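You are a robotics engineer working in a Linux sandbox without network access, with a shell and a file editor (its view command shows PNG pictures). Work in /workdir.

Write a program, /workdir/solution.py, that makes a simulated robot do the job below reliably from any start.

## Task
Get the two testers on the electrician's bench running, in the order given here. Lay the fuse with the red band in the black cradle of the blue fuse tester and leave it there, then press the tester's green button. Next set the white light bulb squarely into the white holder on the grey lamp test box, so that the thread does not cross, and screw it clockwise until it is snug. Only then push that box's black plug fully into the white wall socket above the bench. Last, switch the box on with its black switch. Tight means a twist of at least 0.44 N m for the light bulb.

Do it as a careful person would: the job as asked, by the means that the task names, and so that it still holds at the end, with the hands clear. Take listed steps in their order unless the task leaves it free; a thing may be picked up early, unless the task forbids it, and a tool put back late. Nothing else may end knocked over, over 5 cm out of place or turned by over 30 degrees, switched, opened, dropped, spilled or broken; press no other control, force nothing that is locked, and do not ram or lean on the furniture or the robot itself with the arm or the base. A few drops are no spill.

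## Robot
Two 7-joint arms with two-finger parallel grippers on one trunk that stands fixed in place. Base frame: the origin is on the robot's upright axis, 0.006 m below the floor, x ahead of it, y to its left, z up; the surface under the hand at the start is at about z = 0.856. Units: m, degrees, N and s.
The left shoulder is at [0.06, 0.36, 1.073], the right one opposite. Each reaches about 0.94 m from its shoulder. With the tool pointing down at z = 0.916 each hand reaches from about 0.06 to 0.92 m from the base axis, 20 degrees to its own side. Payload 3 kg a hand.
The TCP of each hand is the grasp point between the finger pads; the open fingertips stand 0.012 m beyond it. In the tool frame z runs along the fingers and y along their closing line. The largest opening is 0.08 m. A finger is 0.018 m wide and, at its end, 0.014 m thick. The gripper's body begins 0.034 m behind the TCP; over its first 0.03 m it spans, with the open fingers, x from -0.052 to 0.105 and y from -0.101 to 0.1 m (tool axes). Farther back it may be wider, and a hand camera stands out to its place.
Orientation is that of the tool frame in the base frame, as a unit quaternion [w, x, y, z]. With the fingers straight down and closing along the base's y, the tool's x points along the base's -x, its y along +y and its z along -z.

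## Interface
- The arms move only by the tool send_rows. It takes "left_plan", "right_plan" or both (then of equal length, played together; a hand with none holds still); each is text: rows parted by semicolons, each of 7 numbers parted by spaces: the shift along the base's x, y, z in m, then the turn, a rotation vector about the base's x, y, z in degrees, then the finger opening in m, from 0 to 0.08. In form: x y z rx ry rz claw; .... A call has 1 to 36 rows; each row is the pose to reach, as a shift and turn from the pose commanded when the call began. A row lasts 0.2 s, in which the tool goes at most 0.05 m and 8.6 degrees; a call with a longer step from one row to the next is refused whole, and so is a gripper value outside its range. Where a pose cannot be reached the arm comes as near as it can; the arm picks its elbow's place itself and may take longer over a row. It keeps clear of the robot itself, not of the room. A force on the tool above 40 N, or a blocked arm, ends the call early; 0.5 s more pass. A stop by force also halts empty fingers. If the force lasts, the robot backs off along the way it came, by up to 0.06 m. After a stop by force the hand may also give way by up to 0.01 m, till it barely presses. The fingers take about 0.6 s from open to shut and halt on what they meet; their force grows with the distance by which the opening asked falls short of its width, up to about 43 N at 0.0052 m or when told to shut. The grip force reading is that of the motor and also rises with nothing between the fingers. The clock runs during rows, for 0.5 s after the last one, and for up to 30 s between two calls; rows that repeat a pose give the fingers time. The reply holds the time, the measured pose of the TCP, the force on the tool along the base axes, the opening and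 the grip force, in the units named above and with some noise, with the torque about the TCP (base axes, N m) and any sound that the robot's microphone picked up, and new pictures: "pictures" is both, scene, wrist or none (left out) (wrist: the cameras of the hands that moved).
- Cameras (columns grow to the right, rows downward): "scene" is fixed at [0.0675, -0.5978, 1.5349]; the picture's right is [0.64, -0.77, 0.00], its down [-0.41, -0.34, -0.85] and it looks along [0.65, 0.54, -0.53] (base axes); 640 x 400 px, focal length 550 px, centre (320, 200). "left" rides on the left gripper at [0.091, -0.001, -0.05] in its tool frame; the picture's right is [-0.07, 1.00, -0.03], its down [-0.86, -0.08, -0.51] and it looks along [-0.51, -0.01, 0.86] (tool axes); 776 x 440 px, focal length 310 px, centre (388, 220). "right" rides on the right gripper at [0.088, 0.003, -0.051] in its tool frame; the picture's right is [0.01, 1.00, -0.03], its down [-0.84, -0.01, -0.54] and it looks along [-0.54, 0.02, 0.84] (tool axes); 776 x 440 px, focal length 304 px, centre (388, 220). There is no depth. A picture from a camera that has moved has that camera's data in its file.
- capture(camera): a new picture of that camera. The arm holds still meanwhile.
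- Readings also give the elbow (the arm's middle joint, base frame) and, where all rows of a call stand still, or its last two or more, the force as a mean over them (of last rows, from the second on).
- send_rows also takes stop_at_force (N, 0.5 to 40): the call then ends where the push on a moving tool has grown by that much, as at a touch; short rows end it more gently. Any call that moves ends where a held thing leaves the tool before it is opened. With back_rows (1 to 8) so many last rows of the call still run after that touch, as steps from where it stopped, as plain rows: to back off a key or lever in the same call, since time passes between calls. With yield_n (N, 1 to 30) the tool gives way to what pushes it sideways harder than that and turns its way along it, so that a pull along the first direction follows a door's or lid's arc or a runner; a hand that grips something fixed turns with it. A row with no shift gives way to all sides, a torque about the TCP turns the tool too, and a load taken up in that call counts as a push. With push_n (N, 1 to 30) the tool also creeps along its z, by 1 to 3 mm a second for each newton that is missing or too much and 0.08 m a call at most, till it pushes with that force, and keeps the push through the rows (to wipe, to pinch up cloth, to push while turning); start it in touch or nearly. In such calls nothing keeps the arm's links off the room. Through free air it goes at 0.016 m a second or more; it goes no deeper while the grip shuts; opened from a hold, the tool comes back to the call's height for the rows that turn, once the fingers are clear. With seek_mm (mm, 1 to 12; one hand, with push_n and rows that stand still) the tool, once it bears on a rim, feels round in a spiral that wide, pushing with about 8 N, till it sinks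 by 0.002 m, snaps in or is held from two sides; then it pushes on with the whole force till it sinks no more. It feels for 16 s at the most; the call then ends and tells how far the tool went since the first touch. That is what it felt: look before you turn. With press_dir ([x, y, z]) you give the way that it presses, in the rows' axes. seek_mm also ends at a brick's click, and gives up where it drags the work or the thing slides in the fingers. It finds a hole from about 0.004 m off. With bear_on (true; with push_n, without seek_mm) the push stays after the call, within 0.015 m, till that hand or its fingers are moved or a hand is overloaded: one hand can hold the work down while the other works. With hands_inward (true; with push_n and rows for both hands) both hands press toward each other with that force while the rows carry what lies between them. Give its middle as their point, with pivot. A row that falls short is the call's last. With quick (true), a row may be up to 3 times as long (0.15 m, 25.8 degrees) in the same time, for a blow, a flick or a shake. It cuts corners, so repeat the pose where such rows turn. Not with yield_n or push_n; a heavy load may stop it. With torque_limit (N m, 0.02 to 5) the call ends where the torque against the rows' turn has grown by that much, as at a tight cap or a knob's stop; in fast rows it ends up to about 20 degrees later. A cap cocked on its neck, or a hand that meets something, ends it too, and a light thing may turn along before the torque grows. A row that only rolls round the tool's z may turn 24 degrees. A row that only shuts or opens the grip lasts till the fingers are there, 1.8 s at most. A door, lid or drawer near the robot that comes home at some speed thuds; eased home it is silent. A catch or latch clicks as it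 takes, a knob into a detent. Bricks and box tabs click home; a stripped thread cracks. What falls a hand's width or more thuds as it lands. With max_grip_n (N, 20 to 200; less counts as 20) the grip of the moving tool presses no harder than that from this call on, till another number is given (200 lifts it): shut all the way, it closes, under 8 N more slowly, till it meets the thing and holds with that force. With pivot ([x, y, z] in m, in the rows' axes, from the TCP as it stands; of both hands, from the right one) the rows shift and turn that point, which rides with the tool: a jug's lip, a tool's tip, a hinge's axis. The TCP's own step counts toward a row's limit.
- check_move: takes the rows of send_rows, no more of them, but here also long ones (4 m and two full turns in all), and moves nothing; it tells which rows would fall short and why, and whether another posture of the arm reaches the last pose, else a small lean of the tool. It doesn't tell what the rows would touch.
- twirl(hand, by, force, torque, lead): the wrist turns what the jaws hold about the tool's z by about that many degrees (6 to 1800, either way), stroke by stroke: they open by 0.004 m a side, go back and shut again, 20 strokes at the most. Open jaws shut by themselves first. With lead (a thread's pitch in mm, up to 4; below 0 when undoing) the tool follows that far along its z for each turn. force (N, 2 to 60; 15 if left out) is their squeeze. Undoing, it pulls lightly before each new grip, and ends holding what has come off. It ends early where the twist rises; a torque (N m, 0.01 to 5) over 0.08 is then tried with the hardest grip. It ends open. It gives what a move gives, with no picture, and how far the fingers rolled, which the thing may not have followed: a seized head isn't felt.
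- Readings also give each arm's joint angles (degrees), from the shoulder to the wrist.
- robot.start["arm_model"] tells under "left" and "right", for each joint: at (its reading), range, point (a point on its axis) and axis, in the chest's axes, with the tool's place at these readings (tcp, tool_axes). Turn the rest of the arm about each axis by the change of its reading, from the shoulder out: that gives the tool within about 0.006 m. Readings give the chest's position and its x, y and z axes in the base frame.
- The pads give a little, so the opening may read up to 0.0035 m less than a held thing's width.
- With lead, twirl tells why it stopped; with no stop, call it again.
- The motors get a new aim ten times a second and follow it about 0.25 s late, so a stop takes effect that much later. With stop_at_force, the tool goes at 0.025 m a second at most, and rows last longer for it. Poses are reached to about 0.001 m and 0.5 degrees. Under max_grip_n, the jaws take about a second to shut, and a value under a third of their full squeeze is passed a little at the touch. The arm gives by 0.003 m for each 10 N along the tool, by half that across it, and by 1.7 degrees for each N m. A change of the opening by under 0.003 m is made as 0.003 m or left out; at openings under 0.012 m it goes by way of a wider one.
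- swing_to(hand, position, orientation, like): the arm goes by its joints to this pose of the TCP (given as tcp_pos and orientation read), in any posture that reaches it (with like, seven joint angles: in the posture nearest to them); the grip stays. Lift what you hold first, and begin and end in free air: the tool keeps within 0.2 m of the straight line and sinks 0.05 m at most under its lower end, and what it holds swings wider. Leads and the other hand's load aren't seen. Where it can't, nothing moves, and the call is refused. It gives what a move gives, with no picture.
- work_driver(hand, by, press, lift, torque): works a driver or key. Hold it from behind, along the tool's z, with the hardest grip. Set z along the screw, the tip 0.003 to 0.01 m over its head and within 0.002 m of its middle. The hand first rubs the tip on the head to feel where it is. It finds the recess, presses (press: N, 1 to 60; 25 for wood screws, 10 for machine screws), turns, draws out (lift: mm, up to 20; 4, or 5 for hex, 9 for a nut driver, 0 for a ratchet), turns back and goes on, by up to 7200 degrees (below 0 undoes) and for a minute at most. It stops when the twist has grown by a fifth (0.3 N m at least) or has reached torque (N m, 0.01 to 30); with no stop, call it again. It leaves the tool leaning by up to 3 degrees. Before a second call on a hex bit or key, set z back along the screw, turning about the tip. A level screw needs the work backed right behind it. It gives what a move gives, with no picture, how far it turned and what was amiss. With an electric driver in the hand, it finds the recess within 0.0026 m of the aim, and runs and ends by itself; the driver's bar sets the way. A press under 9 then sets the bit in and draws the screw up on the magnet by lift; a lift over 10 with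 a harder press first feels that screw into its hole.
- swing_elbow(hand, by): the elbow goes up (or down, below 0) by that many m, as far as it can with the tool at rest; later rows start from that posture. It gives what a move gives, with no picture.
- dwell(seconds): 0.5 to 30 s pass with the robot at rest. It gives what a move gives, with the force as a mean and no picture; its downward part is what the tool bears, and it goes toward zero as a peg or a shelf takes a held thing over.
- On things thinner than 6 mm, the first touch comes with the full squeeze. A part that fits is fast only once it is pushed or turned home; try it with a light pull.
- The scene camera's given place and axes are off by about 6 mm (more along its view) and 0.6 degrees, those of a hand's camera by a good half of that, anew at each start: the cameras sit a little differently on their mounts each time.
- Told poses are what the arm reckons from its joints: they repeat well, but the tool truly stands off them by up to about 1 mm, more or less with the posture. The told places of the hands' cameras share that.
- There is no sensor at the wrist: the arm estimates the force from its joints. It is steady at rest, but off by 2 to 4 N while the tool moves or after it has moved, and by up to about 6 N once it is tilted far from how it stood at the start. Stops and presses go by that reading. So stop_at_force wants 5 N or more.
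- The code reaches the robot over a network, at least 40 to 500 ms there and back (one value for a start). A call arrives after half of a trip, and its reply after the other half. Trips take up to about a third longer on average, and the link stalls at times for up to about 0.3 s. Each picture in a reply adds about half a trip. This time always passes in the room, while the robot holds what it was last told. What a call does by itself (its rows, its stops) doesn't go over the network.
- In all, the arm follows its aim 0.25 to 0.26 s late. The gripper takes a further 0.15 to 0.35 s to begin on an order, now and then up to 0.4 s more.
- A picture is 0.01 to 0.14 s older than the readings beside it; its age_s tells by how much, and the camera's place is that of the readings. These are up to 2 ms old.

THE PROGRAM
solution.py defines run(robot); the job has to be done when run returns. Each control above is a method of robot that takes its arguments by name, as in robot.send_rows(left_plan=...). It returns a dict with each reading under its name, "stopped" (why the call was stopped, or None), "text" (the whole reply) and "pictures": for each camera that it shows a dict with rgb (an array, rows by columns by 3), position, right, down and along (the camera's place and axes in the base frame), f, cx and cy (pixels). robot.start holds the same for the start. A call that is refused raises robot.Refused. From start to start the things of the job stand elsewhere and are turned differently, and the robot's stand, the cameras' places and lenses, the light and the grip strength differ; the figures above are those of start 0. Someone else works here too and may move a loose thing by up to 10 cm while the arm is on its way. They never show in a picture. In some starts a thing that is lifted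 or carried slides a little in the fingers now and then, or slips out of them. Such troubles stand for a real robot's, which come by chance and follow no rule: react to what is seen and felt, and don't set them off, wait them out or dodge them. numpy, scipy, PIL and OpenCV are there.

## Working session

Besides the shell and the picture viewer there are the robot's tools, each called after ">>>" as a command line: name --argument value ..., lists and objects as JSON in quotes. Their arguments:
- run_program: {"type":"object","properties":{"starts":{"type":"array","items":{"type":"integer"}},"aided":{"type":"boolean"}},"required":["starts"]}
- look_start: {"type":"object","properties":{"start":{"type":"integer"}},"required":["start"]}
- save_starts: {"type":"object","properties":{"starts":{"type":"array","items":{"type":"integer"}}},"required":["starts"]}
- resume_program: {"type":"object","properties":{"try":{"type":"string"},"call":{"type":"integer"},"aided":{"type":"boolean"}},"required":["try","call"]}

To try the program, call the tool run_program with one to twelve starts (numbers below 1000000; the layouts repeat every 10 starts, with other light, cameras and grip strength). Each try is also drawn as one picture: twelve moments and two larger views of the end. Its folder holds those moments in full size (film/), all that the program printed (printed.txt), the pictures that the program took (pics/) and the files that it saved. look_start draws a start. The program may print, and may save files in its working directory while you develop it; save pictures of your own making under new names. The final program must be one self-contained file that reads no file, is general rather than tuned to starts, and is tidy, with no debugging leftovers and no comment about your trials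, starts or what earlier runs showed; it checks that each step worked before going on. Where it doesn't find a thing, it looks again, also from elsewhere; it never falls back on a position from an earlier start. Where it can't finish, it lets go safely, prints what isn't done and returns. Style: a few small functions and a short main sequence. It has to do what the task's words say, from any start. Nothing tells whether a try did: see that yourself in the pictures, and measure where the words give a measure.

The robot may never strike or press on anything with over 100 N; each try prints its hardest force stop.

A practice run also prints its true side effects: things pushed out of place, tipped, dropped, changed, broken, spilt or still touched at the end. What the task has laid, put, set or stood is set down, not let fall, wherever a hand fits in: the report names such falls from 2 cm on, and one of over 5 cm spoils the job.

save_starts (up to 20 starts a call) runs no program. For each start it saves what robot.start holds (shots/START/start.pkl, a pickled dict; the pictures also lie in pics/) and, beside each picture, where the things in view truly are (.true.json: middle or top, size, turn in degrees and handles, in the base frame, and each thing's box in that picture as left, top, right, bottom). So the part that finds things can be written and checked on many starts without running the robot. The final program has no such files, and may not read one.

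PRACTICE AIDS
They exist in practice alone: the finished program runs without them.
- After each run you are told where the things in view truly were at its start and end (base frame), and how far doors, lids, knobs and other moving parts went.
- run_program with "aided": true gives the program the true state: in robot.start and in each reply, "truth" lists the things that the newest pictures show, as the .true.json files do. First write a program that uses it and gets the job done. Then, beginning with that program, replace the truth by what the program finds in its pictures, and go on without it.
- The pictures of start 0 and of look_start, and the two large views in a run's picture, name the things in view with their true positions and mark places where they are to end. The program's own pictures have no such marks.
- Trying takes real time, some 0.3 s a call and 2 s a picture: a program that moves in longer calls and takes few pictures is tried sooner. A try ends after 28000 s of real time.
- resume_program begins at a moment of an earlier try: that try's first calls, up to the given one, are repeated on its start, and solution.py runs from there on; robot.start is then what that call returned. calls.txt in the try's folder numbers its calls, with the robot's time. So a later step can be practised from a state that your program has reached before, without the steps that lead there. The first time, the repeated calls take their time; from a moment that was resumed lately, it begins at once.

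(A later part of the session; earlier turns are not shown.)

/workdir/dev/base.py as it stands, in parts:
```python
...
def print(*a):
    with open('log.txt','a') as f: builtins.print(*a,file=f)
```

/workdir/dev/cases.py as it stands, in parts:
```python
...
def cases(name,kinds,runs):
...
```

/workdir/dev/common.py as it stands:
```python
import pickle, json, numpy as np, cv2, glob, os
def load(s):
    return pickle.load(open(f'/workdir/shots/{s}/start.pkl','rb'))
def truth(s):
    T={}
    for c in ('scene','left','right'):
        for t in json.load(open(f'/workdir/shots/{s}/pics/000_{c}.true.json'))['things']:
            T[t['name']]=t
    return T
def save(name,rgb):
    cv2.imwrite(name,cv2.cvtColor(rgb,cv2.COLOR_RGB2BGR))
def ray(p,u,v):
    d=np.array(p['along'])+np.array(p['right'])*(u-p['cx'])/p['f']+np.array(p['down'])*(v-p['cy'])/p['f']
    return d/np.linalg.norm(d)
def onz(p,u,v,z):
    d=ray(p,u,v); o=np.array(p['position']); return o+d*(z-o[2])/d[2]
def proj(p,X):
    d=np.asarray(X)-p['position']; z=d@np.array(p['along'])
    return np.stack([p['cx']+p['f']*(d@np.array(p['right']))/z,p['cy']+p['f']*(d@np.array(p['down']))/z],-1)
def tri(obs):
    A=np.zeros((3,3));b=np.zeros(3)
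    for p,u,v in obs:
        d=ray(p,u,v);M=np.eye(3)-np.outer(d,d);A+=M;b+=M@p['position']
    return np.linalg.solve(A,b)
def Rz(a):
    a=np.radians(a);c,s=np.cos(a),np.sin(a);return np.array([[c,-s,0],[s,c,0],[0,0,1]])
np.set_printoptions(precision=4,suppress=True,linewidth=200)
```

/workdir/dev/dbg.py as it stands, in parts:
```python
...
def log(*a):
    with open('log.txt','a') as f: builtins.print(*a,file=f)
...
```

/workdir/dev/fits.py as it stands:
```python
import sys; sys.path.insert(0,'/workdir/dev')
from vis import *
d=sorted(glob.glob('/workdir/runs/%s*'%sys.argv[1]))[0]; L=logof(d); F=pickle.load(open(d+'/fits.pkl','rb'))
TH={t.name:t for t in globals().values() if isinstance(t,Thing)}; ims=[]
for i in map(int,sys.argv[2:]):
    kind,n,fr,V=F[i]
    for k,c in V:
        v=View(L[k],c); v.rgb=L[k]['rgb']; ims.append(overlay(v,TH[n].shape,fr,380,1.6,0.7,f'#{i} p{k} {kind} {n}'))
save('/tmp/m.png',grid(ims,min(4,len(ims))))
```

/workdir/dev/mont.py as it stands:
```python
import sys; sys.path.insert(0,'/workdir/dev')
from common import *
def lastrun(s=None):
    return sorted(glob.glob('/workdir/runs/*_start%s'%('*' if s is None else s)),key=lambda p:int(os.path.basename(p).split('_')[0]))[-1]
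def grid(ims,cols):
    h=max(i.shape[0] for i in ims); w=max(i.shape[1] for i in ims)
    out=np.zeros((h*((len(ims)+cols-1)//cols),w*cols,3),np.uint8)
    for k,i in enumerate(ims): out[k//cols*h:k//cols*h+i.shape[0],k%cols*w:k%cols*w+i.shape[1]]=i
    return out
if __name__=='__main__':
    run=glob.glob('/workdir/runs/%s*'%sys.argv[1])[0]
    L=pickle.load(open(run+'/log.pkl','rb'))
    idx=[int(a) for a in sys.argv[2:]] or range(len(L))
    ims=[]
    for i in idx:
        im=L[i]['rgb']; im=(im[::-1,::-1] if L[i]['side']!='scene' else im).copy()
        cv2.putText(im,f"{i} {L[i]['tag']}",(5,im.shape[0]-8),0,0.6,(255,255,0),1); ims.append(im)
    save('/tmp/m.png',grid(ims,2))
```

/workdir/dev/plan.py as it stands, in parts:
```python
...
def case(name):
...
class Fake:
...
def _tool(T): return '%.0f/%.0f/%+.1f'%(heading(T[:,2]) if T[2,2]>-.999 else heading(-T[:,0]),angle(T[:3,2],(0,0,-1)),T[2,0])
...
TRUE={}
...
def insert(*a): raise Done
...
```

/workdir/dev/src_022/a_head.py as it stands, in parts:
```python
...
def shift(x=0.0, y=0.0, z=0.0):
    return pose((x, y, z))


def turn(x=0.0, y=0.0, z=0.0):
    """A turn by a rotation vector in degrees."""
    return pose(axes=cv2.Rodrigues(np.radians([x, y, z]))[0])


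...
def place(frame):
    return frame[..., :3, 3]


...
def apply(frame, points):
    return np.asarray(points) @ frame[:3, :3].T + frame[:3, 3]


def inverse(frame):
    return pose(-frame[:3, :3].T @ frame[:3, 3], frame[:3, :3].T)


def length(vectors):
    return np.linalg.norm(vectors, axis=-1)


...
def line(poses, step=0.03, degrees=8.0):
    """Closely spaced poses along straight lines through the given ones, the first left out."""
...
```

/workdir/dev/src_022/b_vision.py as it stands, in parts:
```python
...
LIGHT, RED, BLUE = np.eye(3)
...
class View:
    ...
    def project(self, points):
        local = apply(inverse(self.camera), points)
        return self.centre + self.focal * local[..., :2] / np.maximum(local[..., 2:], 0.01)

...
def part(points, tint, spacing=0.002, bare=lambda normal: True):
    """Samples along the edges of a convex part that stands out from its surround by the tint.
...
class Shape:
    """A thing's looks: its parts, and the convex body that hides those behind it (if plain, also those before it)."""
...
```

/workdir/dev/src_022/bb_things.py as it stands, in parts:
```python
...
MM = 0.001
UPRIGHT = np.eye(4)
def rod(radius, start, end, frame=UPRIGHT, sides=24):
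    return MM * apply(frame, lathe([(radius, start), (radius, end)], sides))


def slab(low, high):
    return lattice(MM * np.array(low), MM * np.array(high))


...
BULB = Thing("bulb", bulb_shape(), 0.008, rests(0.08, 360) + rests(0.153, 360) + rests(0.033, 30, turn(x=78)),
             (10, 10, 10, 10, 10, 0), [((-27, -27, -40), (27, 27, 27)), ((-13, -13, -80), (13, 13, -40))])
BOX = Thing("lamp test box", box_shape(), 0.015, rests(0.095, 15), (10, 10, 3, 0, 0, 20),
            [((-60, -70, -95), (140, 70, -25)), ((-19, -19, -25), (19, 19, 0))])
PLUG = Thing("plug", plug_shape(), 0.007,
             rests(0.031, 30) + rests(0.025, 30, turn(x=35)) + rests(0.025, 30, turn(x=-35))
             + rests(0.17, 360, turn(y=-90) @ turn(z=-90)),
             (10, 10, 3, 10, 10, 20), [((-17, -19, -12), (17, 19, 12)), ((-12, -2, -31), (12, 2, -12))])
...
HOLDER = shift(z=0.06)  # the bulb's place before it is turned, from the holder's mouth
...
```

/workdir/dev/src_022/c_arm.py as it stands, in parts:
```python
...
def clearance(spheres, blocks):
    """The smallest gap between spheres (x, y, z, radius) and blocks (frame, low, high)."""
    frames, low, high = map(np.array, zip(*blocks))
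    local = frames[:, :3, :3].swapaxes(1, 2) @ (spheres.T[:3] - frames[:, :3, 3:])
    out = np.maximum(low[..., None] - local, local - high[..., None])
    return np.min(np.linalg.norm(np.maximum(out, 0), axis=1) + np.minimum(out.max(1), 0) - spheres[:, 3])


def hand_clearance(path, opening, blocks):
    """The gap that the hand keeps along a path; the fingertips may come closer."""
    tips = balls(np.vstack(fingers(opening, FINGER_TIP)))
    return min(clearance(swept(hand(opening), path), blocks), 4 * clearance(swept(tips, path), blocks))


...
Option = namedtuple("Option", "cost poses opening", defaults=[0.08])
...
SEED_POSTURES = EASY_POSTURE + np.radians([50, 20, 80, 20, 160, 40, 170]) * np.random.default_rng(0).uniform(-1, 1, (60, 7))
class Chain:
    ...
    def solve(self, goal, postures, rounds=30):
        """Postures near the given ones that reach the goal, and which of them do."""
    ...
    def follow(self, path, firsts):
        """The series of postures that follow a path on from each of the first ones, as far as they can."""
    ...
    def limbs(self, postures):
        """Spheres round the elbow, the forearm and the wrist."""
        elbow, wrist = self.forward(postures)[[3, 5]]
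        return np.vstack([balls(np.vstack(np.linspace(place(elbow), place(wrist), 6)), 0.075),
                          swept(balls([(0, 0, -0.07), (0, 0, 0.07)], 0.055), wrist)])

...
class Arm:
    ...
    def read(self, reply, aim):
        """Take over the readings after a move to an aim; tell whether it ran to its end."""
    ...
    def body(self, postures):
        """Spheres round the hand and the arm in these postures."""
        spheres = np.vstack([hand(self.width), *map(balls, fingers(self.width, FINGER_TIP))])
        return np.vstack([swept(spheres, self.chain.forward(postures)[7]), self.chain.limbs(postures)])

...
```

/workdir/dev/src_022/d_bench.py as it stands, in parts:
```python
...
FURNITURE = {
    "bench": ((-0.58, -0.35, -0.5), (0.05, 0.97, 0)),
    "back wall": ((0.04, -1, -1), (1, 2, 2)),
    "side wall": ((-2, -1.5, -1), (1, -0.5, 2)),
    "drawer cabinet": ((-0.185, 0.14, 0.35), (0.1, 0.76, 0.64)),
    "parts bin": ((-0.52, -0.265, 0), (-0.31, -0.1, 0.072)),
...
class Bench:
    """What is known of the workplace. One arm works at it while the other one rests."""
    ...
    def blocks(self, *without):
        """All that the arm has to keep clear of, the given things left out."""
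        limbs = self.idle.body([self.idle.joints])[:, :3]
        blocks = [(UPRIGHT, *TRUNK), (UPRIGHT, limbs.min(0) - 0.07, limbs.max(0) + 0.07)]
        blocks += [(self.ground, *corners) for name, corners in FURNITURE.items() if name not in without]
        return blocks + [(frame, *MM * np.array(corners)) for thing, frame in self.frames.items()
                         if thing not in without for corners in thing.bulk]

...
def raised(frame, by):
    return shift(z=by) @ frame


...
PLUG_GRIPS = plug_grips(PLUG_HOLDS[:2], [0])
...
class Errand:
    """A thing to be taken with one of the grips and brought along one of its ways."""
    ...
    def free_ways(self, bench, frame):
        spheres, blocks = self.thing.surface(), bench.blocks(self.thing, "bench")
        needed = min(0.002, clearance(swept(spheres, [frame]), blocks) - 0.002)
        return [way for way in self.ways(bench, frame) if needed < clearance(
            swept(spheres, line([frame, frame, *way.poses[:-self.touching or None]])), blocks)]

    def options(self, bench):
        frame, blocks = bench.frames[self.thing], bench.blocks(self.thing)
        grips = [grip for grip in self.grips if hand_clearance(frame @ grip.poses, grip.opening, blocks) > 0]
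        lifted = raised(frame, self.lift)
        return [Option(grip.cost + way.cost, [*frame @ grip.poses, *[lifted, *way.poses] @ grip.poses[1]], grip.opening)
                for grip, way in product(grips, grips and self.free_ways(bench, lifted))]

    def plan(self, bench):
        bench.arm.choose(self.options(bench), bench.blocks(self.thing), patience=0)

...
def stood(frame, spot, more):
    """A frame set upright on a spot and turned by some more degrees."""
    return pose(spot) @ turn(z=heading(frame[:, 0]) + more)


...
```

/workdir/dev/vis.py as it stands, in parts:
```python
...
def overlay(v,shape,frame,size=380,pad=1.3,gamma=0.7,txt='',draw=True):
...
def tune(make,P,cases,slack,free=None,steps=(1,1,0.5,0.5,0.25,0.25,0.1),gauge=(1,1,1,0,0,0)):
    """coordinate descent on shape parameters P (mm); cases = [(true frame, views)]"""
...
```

```bash
cd /workdir && python3 dev/fits.py 022_start0 1 32 51 && cp /tmp/m.png /tmp/m1.png; cat dev/pics.py; grep -E '^.(17[0-9]|18[0-3]|20[0-7]|27[3-8]) ' runs/022_start1/log.txt | cut -c1-230
```

```text
"""python3 dev/pics.py RUN pic.. (fN = first picture of fit N) -> /tmp/m.png, upright, small"""
import sys; sys.path.insert(0,'/workdir/dev')
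from mont import *
ims=[]
for a in sys.argv[1:]:
    if 'start' in a: d=glob.glob('/workdir/runs/%s*'%a)[0]; L=pickle.load(open(d+'/log.pkl','rb')); F=pickle.load(open(d+'/fits.pkl','rb')); continue
    for k in ([k for k,c in F[int(a[1:])][3]] if a[0]=='f' else [int(a)]):
        im=L[k]['rgb']; im=cv2.resize(im[::-1,::-1] if L[k]['down'][2]>0 or (abs(L[k]['down'][2])<.3 and L[k]['down'][0]>0) else im,(466,264),interpolation=cv2.INTER_AREA)
        cv2.putText(im,f"{a} p{k} {L[k]['tag']}",(5,255),0,0.5,(255,255,0),1); ims.append(im)
save('/tmp/m.png',grid(ims,min(3,len(ims))))
.170 picture 38
.171 swing_to r t 293.2 [0.7178, -0.4007, 0.9982] F [-1.1, 3.2, 0.5] M [-0.34, -0.16, -0.12] w 0.0799 q [-9, 19, 4, 106, 6, 47, -19] dq 2.0   
.172 swing_to r t 294.8 [0.7147, -0.416, 0.9941] F [-1.0, 2.2, 1.5] M [-0.26, -0.01, -0.04] w 0.0799 q [-10, 20, 2, 106, 19, 48, -55] dq 1.0   
.173 swing_to r t 296.4 [0.7148, -0.4311, 0.9943] F [-0.6, 1.3, -0.6] M [0.02, -0.06, -0.09] w 0.0799 q [-12, 20, 1, 106, 31, 50, -90] dq 1.3   
.174 picture 39
.175 swing_to r t 298.7 [0.7127, -0.4014, 1.0005] F [-0.7, 2.7, 1.1] M [-0.07, 0.14, -0.33] w 0.0799 q [-12, 15, 5, 118, 80, 35, -117] dq 2.1   
.176 swing_to r t 300.6 [0.6385, -0.4151, 0.9532] F [-0.5, 2.2, 0.6] M [0.04, 0.03, -0.25] w 0.0799 q [-11, 9, 6, 131, 130, 20, -144] dq 2.1   
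.177 picture 40
.178 swing_to r t 323.6 [0.6834, -0.3425, 0.936] F [-0.3, 2.0, -0.7] M [-0.05, 0.05, -0.09] w 0.0799 q [-20, 18, 18, 123, 84, 30, -149] dq 0.7   
.179 swing_to r t 325.5 [0.6836, -0.2881, 0.9118] F [1.1, 2.0, 0.0] M [-0.08, 0.09, -0.02] w 0.0799 q [-30, 28, 32, 115, 37, 39, -153] dq 0.5   
.180 swing_to r t 327.3 [0.6869, -0.3013, 0.9005] F [-1.7, 3.3, -0.6] M [-0.28, 0.0, -0.08] w 0.0799 q [-39, 37, 45, 107, -9, 48, -158] dq 0.2   
.181 swing_to r t 329.1 [0.7376, -0.3881, 0.9256] F [-1.5, 0.8, 0.4] M [0.04, -0.05, -0.03] w 0.0799 q [-48, 45, 56, 99, -53, 57, -164] dq 1.8   
.182 send_rows r t 330.9 [0.7377, -0.3881, 0.9255] F [-1.3, 0.9, 0.5] M [0.03, -0.04, -0.02] w 0.054 q [-48, 45, 56, 99, -53, 57, -164]    
.183 picture 41
.200 picture 44
.201 swing_to r t 373.8 [0.5534, -0.3887, 1.0098] F [0.7, 0.5, 0.7] M [0.27, 0.12, 0.09] w 0.0799 q [7, -11, -7, 147, -68, 30, 101] dq 0.7   
.202 swing_to r t 375.6 [0.5855, -0.4262, 0.9409] F [-0.6, 0.6, 1.3] M [0.2, -0.2, 0.23] w 0.0799 q [21, 7, -24, 132, -28, 40, 103] dq 2.0   
.203 swing_to r t 377.4 [0.6238, -0.4206, 0.904] F [0.0, 0.8, -0.3] M [-0.06, 0.04, 0.1] w 0.0799 q [37, 26, -43, 118, 10, 50, 106] dq 0.8   
.204 swing_to r t 379.9 [0.7085, -0.3407, 0.9289] F [-1.2, 0.2, 0.9] M [0.02, -0.12, -0.14] w 0.0799 q [53, 45, -62, 103, 51, 60, 107] dq 0.8   
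.205 swing_to r t 381.1 [0.7616, -0.3587, 0.9256] F [-0.4, 1.0, 2.2] M [-0.11, 0.07, 0.0] w 0.0799 q [42, 50, -56, 89, 50, 64, 110] dq 1.1   
.206 send_rows r t 382.9 [0.7614, -0.3586, 0.9257] F [-0.4, 1.7, 1.9] M [-0.17, 0.05, 0.0] w 0.054 q [42, 50, -56, 89, 50, 64, 110]    
.207 picture 45
!273 send_rows r t 485.4 [0.7009, -0.5469, 0.9318] F [-1.3, 2.5, -0.8] M [-0.07, 0.01, -0.11] w 0.0574 q [-5, 58, -42, 69, 77, 113, -139]  {'stop_at_force': 6}  stopped in row 8 (right hand): the force on the tool changed by as mu
.274 send_rows r t 488.0 [0.7009, -0.5468, 0.9318] F [-1.2, 2.6, -0.9] M [-0.07, 0.03, -0.1] w 0.0732 q [-5, 58, -42, 69, 77, 113, -139]    
!275 send_rows r t 489.0 [0.7023, -0.5489, 0.9376] F [-1.0, 2.2, -1.2] M [0.05, 0.1, -0.1] w 0.0732 q [-6, 59, -42, 67, 77, 114, -138]    stopped in row 3 (right hand): the arm was blocked; the commanded pose is now the measured o
!276 swing_to r t 490.3 [0.7004, -0.5484, 0.9708] F [0.4, 2.8, -1.5] M [0.11, 0.1, -0.08] w 0.0732 q [-6, 55, -42, 68, 76, 115, -136] dq 0.8   stopped (right hand): the arm was blocked; the commanded pose is now the measured one
.277 send_rows r t 491.9 [0.7011, -0.5484, 0.9714] F [-0.5, 3.4, -2.2] M [0.14, 0.01, -0.14] w 0.0799 q [-6, 56, -42, 67, 76, 116, -136]    
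!278 send_rows r t 492.7 [0.7008, -0.5484, 0.9717] F [0.2, 2.1, -1.8] M [0.15, 0.02, -0.03] w 0.0799 q [-6, 55, -42, 68, 76, 115, -136]    stopped in row 2 (right hand): the arm was blocked; the commanded pose is now the measured 
```

View /tmp/m1.png

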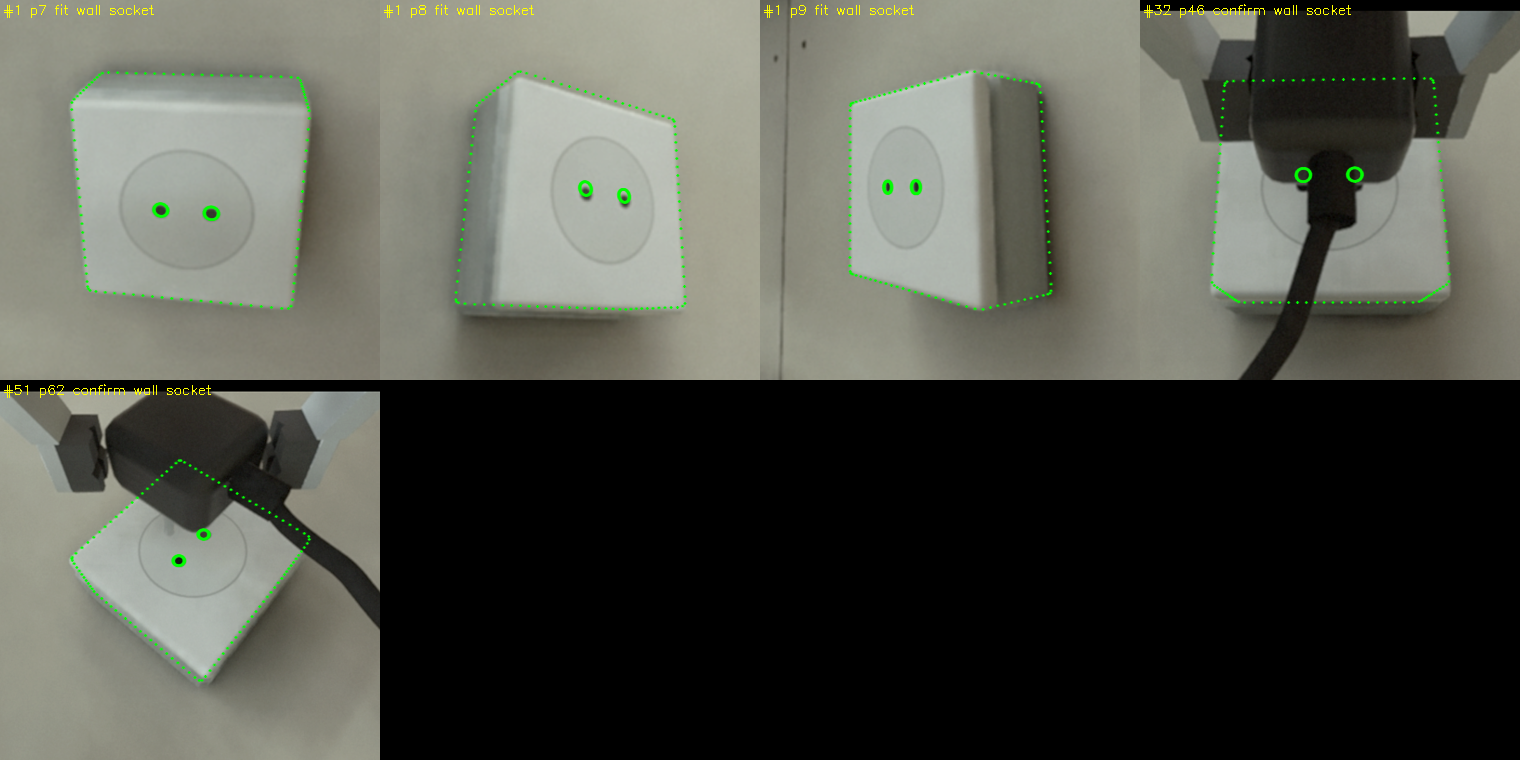

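```bash
cd /workdir && cat > /tmp/t.py <<'E'
import sys; sys.path.insert(0,'/workdir/dev')
from plan import *
G,F=case('1'); b=Bench(Fake()); a=b.arm
for q in ([-6, 59, -42, 67, 77, 114, -138],[-6, 55, -42, 68, 76, 115, -136]):
    S=a.body([np.radians(q)]); P=apply(inverse(G),S[:,:3]); i=np.argsort(P[:,1]-S[:,3])[:3]; print(P[i].round(3),S[i,3])
E
python3 /tmp/t.py; ls runs/022_start1/film; A='## make_room' dev/lg 022_start6 '(fit plug|fit lamp|chose|FAIL|##)' | head -50;  A='## make_room' dev/lg 022_start7 '(fit plug|held plug|fit lamp|chose|FAIL|##)'; python3 - <<'E'
import pickle
for s in (6,7):
  L=pickle.load(open('/workdir/runs/022_start%d/log.pkl'%s,'rb')); prev=None
  for k,p in enumerate(L):
    T=p['truth']; c=[(T[n]['centre'][:2],T[n]['yaw']) for n in('lamp test box',) if n in T]
    if c!=prev: print(s,k,p['tag'],c)
    prev=c
E
```

```text
[[-0.126 -0.372  0.215]
 [-0.127 -0.347  0.201]
 [-0.239 -0.318  0.203]] [0.048 0.048 0.055]
[[-0.13  -0.373  0.255]
 [-0.131 -0.349  0.241]
 [-0.244 -0.32   0.238]] [0.048 0.048 0.055]
00_0s.png
01_35s.png
02_71s.png
03_95s.png
04_135s.png
05_190s.png
06_275s.png
07_416s.png
08_576s.png
09_682s.png
10_799s.png
11_896s.png
=== 022_start6
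## make_room_at_the_box call 128 cpu 23
#21 [140] fit plug sup 0.67 ev 140 err [-0.6 0.1 -1.1] yaw -90 tilt 3.0 (true -90 1)
#22 [148] fit box sup 0.76 ev 232 err [0.1 0.6 -0.8] yaw -1 tilt 0.0 (true 0 0)
# chose of 560 cost 0.6 29/20/-0.3 -> 15/20/-0.3 gap 34 open 0.060
# chose of 20 cost 0.1 31/20/-0.3 -> 15/23/-0.4 gap 33 open 0.050
## set_down call 158 cpu 37
#25 [174] fit box sup 0.78 ev 346 err [-0.8 0.4 -0.8] yaw -15 tilt 0.0 (true -15 0)
#26 [187] fit plug sup 0.70 ev 156 err [0.1 -0.3 -0.5] yaw -93 tilt 0.9 (true -92 1)
#27 [201] fit plug sup 0.70 ev 158 err [-0. -0. -0.5] yaw -92 tilt 1.0 (true -92 1)
# chose of 16632 cost 1.5 94/8/0.0 -> 88/8/-0.0 gap 13 open 0.054
# chose of 36 cost 0.1 94/8/0.0 -> 88/8/0.0 gap 24 open 0.046
## set_down call 215 cpu 63
#30 [230] fit plug sup 0.68 ev 152 err [0.3 0.5 -1.2] yaw -93 tilt 1.4 (true -93 1)
# chose of 20556 cost 1.5 97/8/0.0 -> 87/8/-0.0 gap 13 open 0.054
# chose of 36 cost 0.1 97/8/0.0 -> 87/8/-0.0 gap 24 open 0.046
## set_down call 241 cpu 87
#33 [256] fit plug sup 0.66 ev 145 err [-0.1 0.2 -0.8] yaw -92 tilt 1.8 (true -92 1)
# chose of 20664 cost 1.5 100/8/0.0 -> 88/8/-0.0 gap 14 open 0.054
# chose of 36 cost 0.1 100/8/0.0 -> 87/8/-0.0 gap 25 open 0.046
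## set_down call 267 cpu 110
#36 [282] fit plug sup 0.67 ev 149 err [0.3 0.1 -1.4] yaw -93 tilt 1.4 (true -93 1)
## fit_the_bulb call 282 cpu 112
#37 [288] fit box sup 0.76 ev 219 err [-0.5 0.6 -0.8] yaw -19 tilt 0.0 (true -19 0)
# chose of 2160 cost 1.8 0/30/-0.5 -> -60/30/-0.5 gap 11 open 0.080
# chose of 36 cost 1.0 -0/30/-0.5 -> -60/30/-0.5 gap 11 open 0.067
## plug_in call 341 cpu 119
#43 [356] fit plug sup 0.70 ev 153 err [-0.2 -0.1 -0.9] yaw -94 tilt 1.4 (true -94 1)
# chose of 20088 cost 1.5 96/8/0.0 -> 86/8/-0.0 gap 11 open 0.054
# chose of 36 cost 0.1 96/8/0.0 -> 86/8/0.0 gap 23 open 0.046
## set_down call 367 cpu 141
#46 [382] fit plug sup 0.75 ev 181 err [-0.5 0. -0.6] yaw -92 tilt 16.7 (true -92 17)
# chose of 984 cost 3.4 113/35/0.6 -> 13/77/-0.6 gap 16 open 0.068
# chose of 12 cost 0.5 113/35/0.5 -> 13/77/-0.6 gap 26 open 0.064
#51 [416] fit plug sup 0.76 ev 185 err [-0.2 0.3 -1.4] yaw -92 tilt 89.3 (true -92 90)
## switch_on call 416 cpu 148
#52 [427] fit box sup 0.57 ev 131 err [-1.4 -0.3 -0.6] yaw -25 tilt 0.0 (true -25 0)
# chose of 54 cost 0.1 65/45/0.7 -> 65/9/0.2 gap 17 open 0.030
=== 022_start7
## make_room_at_the_box call 104 cpu 24
#20 [125] fit plug sup 0.68 ev 133 err [-0.2 -0.3 -1.7] yaw -13 tilt 9.8 (true -13 9)
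# chose of 1368 cost 5.0 -0/30/-0.5 -> 9/21/-0.3 gap 12 open 0.058
#22 [134] held plug sup 0.16 ev -9 err [1.4 -1. -2.4] yaw -14 tilt 9.7 (true -16 15)
# chose of 36 cost 0.1 -1/30/-0.5 -> 9/21/-0.3 gap 13 open 0.051
## set_down call 139 cpu 49
#23 [154] fit plug sup 0.60 ev 117 err [-0.2 0.2 -2.2] yaw -61 tilt 12.0 (true -61 12)
#24 [167] fit box sup 0.71 ev 196 err [-1. -0.6 -0.6] yaw -124 tilt 0.0 (true -124 0)
#25 [180] fit plug sup 0.62 ev 131 err [-0.6 0.2 -1.6] yaw -61 tilt 11.5 (true -61 12)
## fit_the_bulb call 180 cpu 58
#26 [195] fit box sup 0.80 ev 211 err [-0.9 -0.4 -0.5] yaw -124 tilt 0.0 (true -124 0)
# chose of 1980 cost 2.4 90/60/-0.9 -> -40/60/-0.9 gap 13 open 0.080
# chose of 36 cost 0.9 60/60/-0.9 -> -40/60/-0.9 gap 16 open 0.068
## plug_in call 244 cpu 64
#32 [257] fit plug sup 0.67 ev 145 err [-0.5 0.2 -1.6] yaw -63 tilt 12.0 (true -62 13)
# chose of 1200 cost 1.7 -154/8/0.1 -> 4/70/-0.9 gap 25 open 0.054
#34 [268] held plug sup 0.40 ev 10 err [-2.2 3.9 -1.8] yaw -62 tilt 13.9 (true -67 26)
#! FAILED the right hand finds no clear way
## recover call 268 cpu 69
#35 [269] held plug sup 0.40 ev 9 err [-2.2 3.8 -1.7] yaw -62 tilt 13.9 (true -67 26)
# chose of 180 cost 1.3 -151/8/0.1 -> -152/22/0.4 gap 31 open 0.052
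## set_down call 272 cpu 70
## plug_in call 275 cpu 70
#36 [288] fit plug sup 0.65 ev 107 err [-0.1 0.6 -1.5] yaw -56 tilt 45.8 (true -54 45)
# chose of 3852 cost 1.2 -144/16/0.3 -> 34/30/-0.5 gap 23 open 0.054
#38 [301] held plug sup 0.21 ev -3 err [-1.1 0.4 0.3] yaw -55 tilt 45.8 (true -51 43)
# chose of 36 cost 0.1 -146/16/0.3 -> 34/30/-0.5 gap 23 open 0.047
## set_down call 306 cpu 101
#39 [322] fit plug sup 0.46 ev 55 err [-0.1 0.5 -1.6] yaw -55 tilt 13.0 (true -56 12)
#40 [339] fit plug sup 0.68 ev 152 err [-0.4 -0.4 -1.1] yaw -56 tilt 11.8 (true -56 12)
# chose of 1176 cost 3.7 -4/39/0.6 -> -20/109/0.6 gap 24 open 0.068
#42 [356] held plug sup 0.49 ev 13 err [-0.1 0.1 -1.1] yaw -55 tilt 11.7 (true -56 12)
# chose of 12 cost 0.6 -4/39/0.6 -> -20/109/0.6 gap 21 open 0.063
#43 [367] held plug sup 0.75 ev 30 err [0.1 -0.6 -0.2] yaw -86 tilt 90.1 (true -85 90)
#45 [371] held plug sup 0.76 ev 29 err [0.5 -0.6 -0.7] yaw -86 tilt 89.6 (true -85 90)
#47 [393] fit plug sup 0.75 ev 180 err [0. -0.4 -1.2] yaw -85 tilt 89.9 (true -84 90)
## switch_on call 393 cpu 115
#48 [413] fit box sup 0.53 ev 99 err [-0.8 0.6 -0.8] yaw -120 tilt 0.0 (true -119 0)
#49 [428] fit box sup 0.51 ev 77 err [-0.3 0.4 -0.6] yaw -119 tilt 0.0 (true -119 0)
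# chose of 54 cost 0.1 -29/45/0.7 -> -29/9/0.2 gap 17 open 0.030
6 0 0  [([0.674, -0.305], 0.0)]
6 44 155 make_room_at_the_box [([0.671, -0.307], -1.0)]
6 45 165 set_down [([0.653, -0.304], -15.0)]
6 56 221 set_down [([0.647, -0.309], -19.0)]
6 76 347 plug_in [([0.645, -0.309], -21.0)]
6 86 401 set_down [([0.64, -0.313], -25.0)]
6 92 444 switch_on [([0.639, -0.312], -24.0)]
7 0 0  [([0.842, -0.09], -117.0)]
7 33 145 set_down [([0.829, -0.113], -124.0)]
7 48 248 plug_in [([0.826, -0.112], -129.0)]
7 59 313 set_down [([0.824, -0.182], -124.0)]
7 67 367 set_down [([0.827, -0.186], -122.0)]
7 68 371 set_down [([0.844, -0.176], -120.0)]
7 69 383 set_down [([0.852, -0.172], -119.0)]
7 76 448 switch_on [([0.852, -0.171], -119.0)]
```

View /workdir/runs/022_start1/film.png

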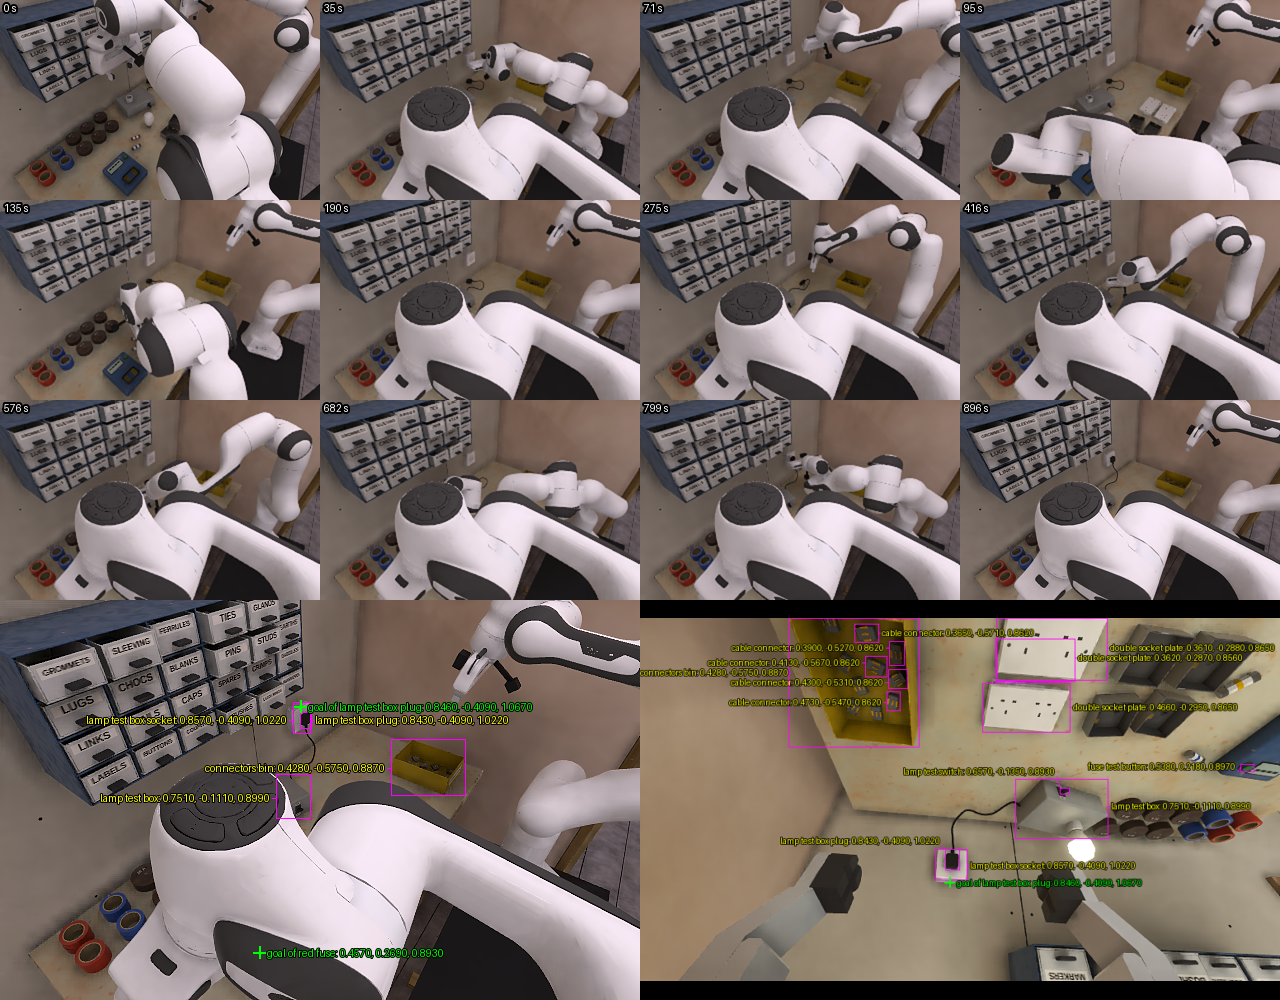

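```bash
cd /workdir && cat > /tmp/t.py <<'E'
import sys; sys.path.insert(0,'/workdir/dev')
from cases import *
ims=[]
for r in ('022_start0','022_start1','022_start6','022_start7'):
    c=next(cases('wall socket',('fit',),[r])); v=c.views[1]; im=(255*(v.rgb/255)**.7).astype(np.uint8)
    for y in(-.35,-.4,-.45,-.5):
        for z in (0,.1,.2): cv2.circle(im,tuple(map(int,v.project(apply(c.ground,(.042,y,z))))),2,(255,0,0),-1)
    ims.append(im[::-1,::-1].copy())
save('/tmp/m.png',grid(ims,2))
E
python3 /tmp/t.py
```

```text
(no output)
```

View /tmp/m.png

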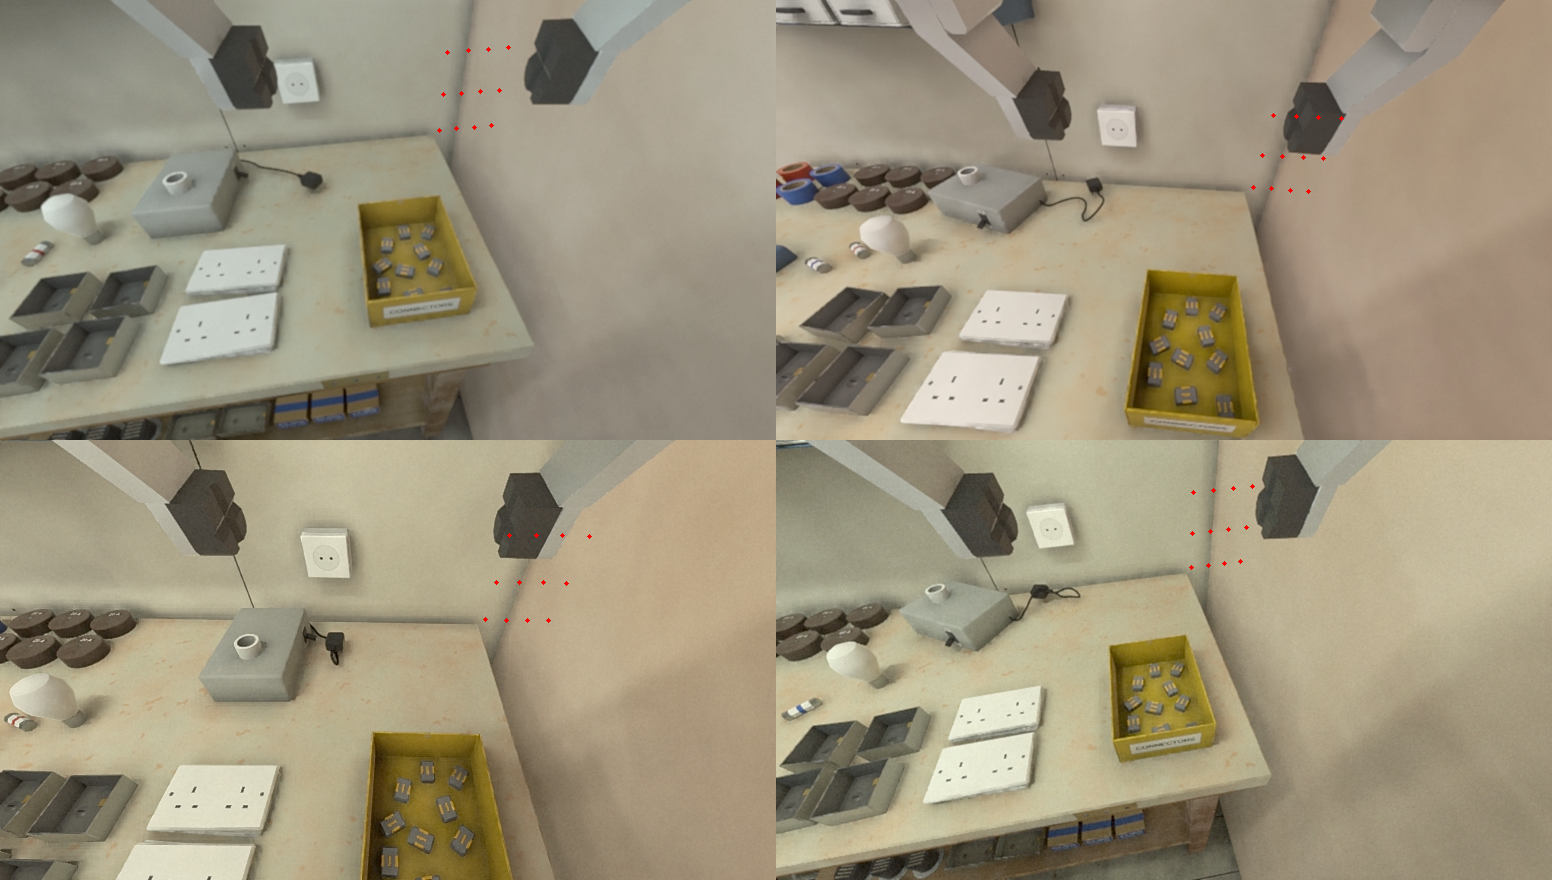

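```bash
cd /workdir
cat > dev/replay.py <<'E'
"""bench state of a run at a fit index, and reasons why options fail"""
import sys; sys.path.insert(0,'/workdir/dev')
import plan
from plan import *
from collections import Counter
def state(run,n):
    d=glob.glob('/workdir/runs/%s*'%run)[0]; F=pickle.load(open(d+'/fits.pkl','rb')); L=pickle.load(open(d+'/log.pkl','rb'))
    TH={t.name:t for t in vars(plan).values() if isinstance(t,Thing)}; b=Bench(Fake())
    for kind,name,fr,V in F[:n+1]:
        if kind=='fit' and 'yellow' not in name and 'blue' not in name: b.frames[TH[name]]=fr
        if kind=='fit' and name=='wall socket': b.ground=raised(fr,-.17)
    r=L[V[-1][0]]['reply']
    for a in(b.arm,b.idle): a.read(r,UPRIGHT)
    TRUE.update(b.frames); return b,F
def names(blocks):
    return [([k for k,c in FURNITURE.items() if np.allclose(c[0],lo)]+[t.name for t in TRUE for c in t.bulk if np.allclose(MM*np.array(c[0]),lo)]+['robot'])[0] for f,lo,hi in blocks]
def reasons(arm,O,blocks,here=False,top=12):
    ex={}; N=names(blocks)
    for o in O:
        path=line([arm.tool if here else o.poses[0],*o.poses]); g=hand_clearance(o.poses,o.opening,blocks)
        if g>-.005: g=hand_clearance(path,o.opening,blocks)
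        if g<-.005 and not here: continue
        key='%s>%s'%(plan._tool(o.poses[1]),plan._tool(o.poses[-1]))
        if g<.003: k='hand %s %.0f'%(N[np.argmin([hand_clearance(path,o.opening,[b]) for b in blocks])],g*1000)
        else:
            S,ok=arm.chain.solve(o.poses[0],SEED_POSTURES); S=[arm.joints] if here else S[ok]
            for n in range(2,len(o.poses)+1):
                P=arm.chain.follow(line([path[0],*o.poses[:n]]),S) if len(S) else []
                if not len(P): break
            if not len(P): k='lost%d'%(n-1) if len(S) else 'unreach'
            else:
                c=np.array([[clearance(arm.chain.limbs(p),[b]) for b in blocks] for p in P]); i=c.min(1).argmax()
                k='%s %d/%d limb %s %.0f gap %.0f'%('OK' if c[i].min()>.005 else 'no',(c.min(1)>.005).sum(),len(P),N[c[i].argmin()],c[i].min()*1000,g*1000)
        ex.setdefault(key,Counter())[k]+=1
    for k,v in sorted(ex.items(),key=lambda e:-sum(s[:2] in('OK','no') for s in e[1]))[:top]: print(' ',k,dict(v.most_common(5)))
E
cat > /tmp/t.py <<'E'
import sys; sys.path.insert(0,'/workdir/dev')
from replay import *
if sys.argv[1]=='a':
  b,F=state('022_start6',30); b.frames[BULB]=b.frames[BOX]@HOLDER; e=Errand(PLUG,PLUG_GRIPS,ways_to_socket,1); P=b.frames[PLUG]
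  for X in (P,raised(stood(P,(*place(P)[:2],b.ground[2,3]),0),.031)):
    b.frames[PLUG]=X; print(place(inverse(b.ground)@X)); reasons(b.arm,e.options(b),b.blocks(PLUG),top=5)
else:
  for run,n,th,ways,t in(('022_start1',34,BULB,ways_to_holder,2),('022_start1',39,BULB,ways_to_holder,2),('022_start7',34,PLUG,ways_to_socket,1)):
    b,F=state(run,n); fr=F[n][2]; grip=inverse(fr)@b.arm.tool; e=Errand(th,[],ways,t); W=e.free_ways(b,fr); print(run,n,len(W),np.degrees(b.arm.joints).round())
    reasons(b.arm,[Option(w.cost,w.poses@grip,b.arm.width+.01) for w in W],b.blocks(th),True,40)
E
python3 /tmp/t.py a > /tmp/o1 2>&1 & python3 /tmp/t.py b 2>&1 | grep -v "hand [a-z ]*-[0-9][0-9]" | cut -c1-200; wait; cut -c1-260 /tmp/o1
```

```text
022_start1 34 36 [  62.   26.  -43.  121.   96.   67. -133.]
  30/60/-0.9>-5/60/-0.9 {'no 0/1 limb drawer cabinet 3 gap 17': 1}
  -60/60/-0.9>-95/60/-0.9 {'hand drawer cabinet -9': 1}
  -30/60/-0.9>-90/60/-0.9 {'lost1': 1}
  -30/60/-0.9>-65/60/-0.9 {'lost1': 1}
  0/60/-0.9>-100/60/-0.9 {'lost4': 1}
  0/60/-0.9>-60/60/-0.9 {'lost4': 1}
  0/60/-0.9>-35/60/-0.9 {'lost4': 1}
  30/60/-0.9>-70/60/-0.9 {'lost4': 1}
  30/60/-0.9>-30/60/-0.9 {'lost4': 1}
  90/60/-0.9>-10/60/-0.9 {'hand drawer cabinet -5': 1}
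  90/60/-0.9>30/60/-0.9 {'hand drawer cabinet -5': 1}
  90/60/-0.9>55/60/-0.9 {'hand drawer cabinet -5': 1}
022_start1 39 36 [ 54.  58. -72. 123. -21.   1.  92.]
  -30/60/-0.9>-65/60/-0.9 {'no 0/1 limb drawer cabinet -7 gap 15': 1}
  0/60/-0.9>-60/60/-0.9 {'no 0/1 limb drawer cabinet 1 gap 20': 1}
  0/60/-0.9>-35/60/-0.9 {'no 0/1 limb robot 2 gap 20': 1}
  -30/60/-0.9>-90/60/-0.9 {'lost4': 1}
  0/60/-0.9>-100/60/-0.9 {'lost4': 1}
  30/60/-0.9>-70/60/-0.9 {'lost1': 1}
  30/60/-0.9>-30/60/-0.9 {'lost1': 1}
  30/60/-0.9>-5/60/-0.9 {'lost1': 1}
  90/60/-0.9>-10/60/-0.9 {'hand drawer cabinet -6': 1}
  90/60/-0.9>30/60/-0.9 {'hand drawer cabinet -6': 1}
  90/60/-0.9>55/60/-0.9 {'hand drawer cabinet -6': 1}
022_start7 34 12 [ -1.  53.   3.  63.  -6.  71. -25.]
  -151/8/+0.1>4/68/-0.9 {'lost3': 6, 'lost2': 6}
[-0.1233 -0.0537  0.0303]
  180/11/+0.2>-3/80/-1.0 {'hand bulb -5': 6}
  131/21/+0.4>13/77/-0.6 {'hand wall socket 1': 9, 'hand wall socket 2': 8, 'hand bulb -2': 2, 'hand wall socket -4': 1, 'hand bulb -0': 1}
  134/11/+0.2>5/84/-0.6 {'lost7': 12, 'hand bulb -3': 3, 'hand bulb -4': 1, 'hand bulb -5': 1, 'hand bulb -2': 1}
  -53/1/+0.0>-3/90/-0.6 {'lost7': 12}
  -60/10/-0.2>-10/96/-0.6 {'hand bulb -4': 12}
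[-0.1233 -0.0537  0.031 ]
  127/20/+0.3>13/77/-0.6 {'OK 36/36 limb drawer cabinet 50 gap 5': 4, 'OK 35/35 limb drawer cabinet 47 gap 5': 3, 'OK 36/36 limb drawer cabinet 47 gap 5': 3, 'hand bulb -2': 2, 'hand bulb 3': 2}
  127/20/-0.3>13/77/+0.6 {'OK 3/4 limb parts bin 6 gap 5': 5, 'OK 4/4 limb parts bin 11 gap 5': 4, 'OK 4/4 limb parts bin 12 gap 5': 2, 'lost5': 2, 'hand bulb -2': 1}
  -3/0/-0.0>-3/90/-1.0 {'hand bulb -5': 6}
  177/0/-0.0>-3/90/+1.0 {'hand bulb -5': 8}
  177/20/+0.3>-3/70/-0.9 {'hand lamp test box 1': 11, 'hand wall socket -1': 1}
```

```bash
cd /workdir && cat > /tmp/t.py <<'E'
import sys,time; sys.path.insert(0,'/workdir/dev')
from cases import *
CS=[c for c in cases('wall socket',('confirm','fit'),['021','022']) if max(length(place(v.camera)-c.t['centre']) for v in c.views)<.35 and not (c.kind=='confirm' and c.id.startswith('022_0#3')) and not c.id.startswith('022_0#4')]
print([c.kind[0] for c in CS])
def make(h,t,r,rh,yh,zh):
    plate=slab((0,-h,-h),(t,h,h)); holes=(rod(rh,0,.3,shift(y=y,z=zh)@turn(y=90)) for y in(-yh,yh))
    return Shape(plate,part(plate,8*LIGHT,.004),part(rod(r,0,.3,turn(y=90)),8*LIGHT,.004),*(part(x,-5*LIGHT,.0006) for x in holes))
P,M=tune(make,dict(h=41.7,t=4,r=24,rh=2.65,yh=9.5,zh=-.3),[(c.ground@shift(z=.17),c.views) for c in CS],(2,2,2,0,0,1),steps=(1,.5,.5,.25,.25,.1))
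S=make(**P)
ims=[overlay(v,S,m.frame,300,1.25,.8,c.id) for c,m in zip(CS,M) for v in c.views]
save('/tmp/m.png',grid(ims[::3][:10],5))
E
python3 /tmp/t.py
```

```text
['f', 'c', 'f', 'c', 'f', 'c', 'f', 'c', 'f', 'c', 'f', 'c', 'f', 'c', 'c', 'f']
0.492 {'h': 41.45, 't': 6.9, 'r': 24.1, 'rh': 2.75, 'yh': 9.6, 'zh': -0.55} 
 med [-0.4  -0.05  0.06  0.    0.   -0.04] sd [1.09 0.83 0.76 0.   0.   0.66] support [0.71 0.48 0.64 0.6  0.66 0.73 0.52 0.45 0.7  0.3  0.71 0.34 0.69 0.39 0.39 0.65]
```

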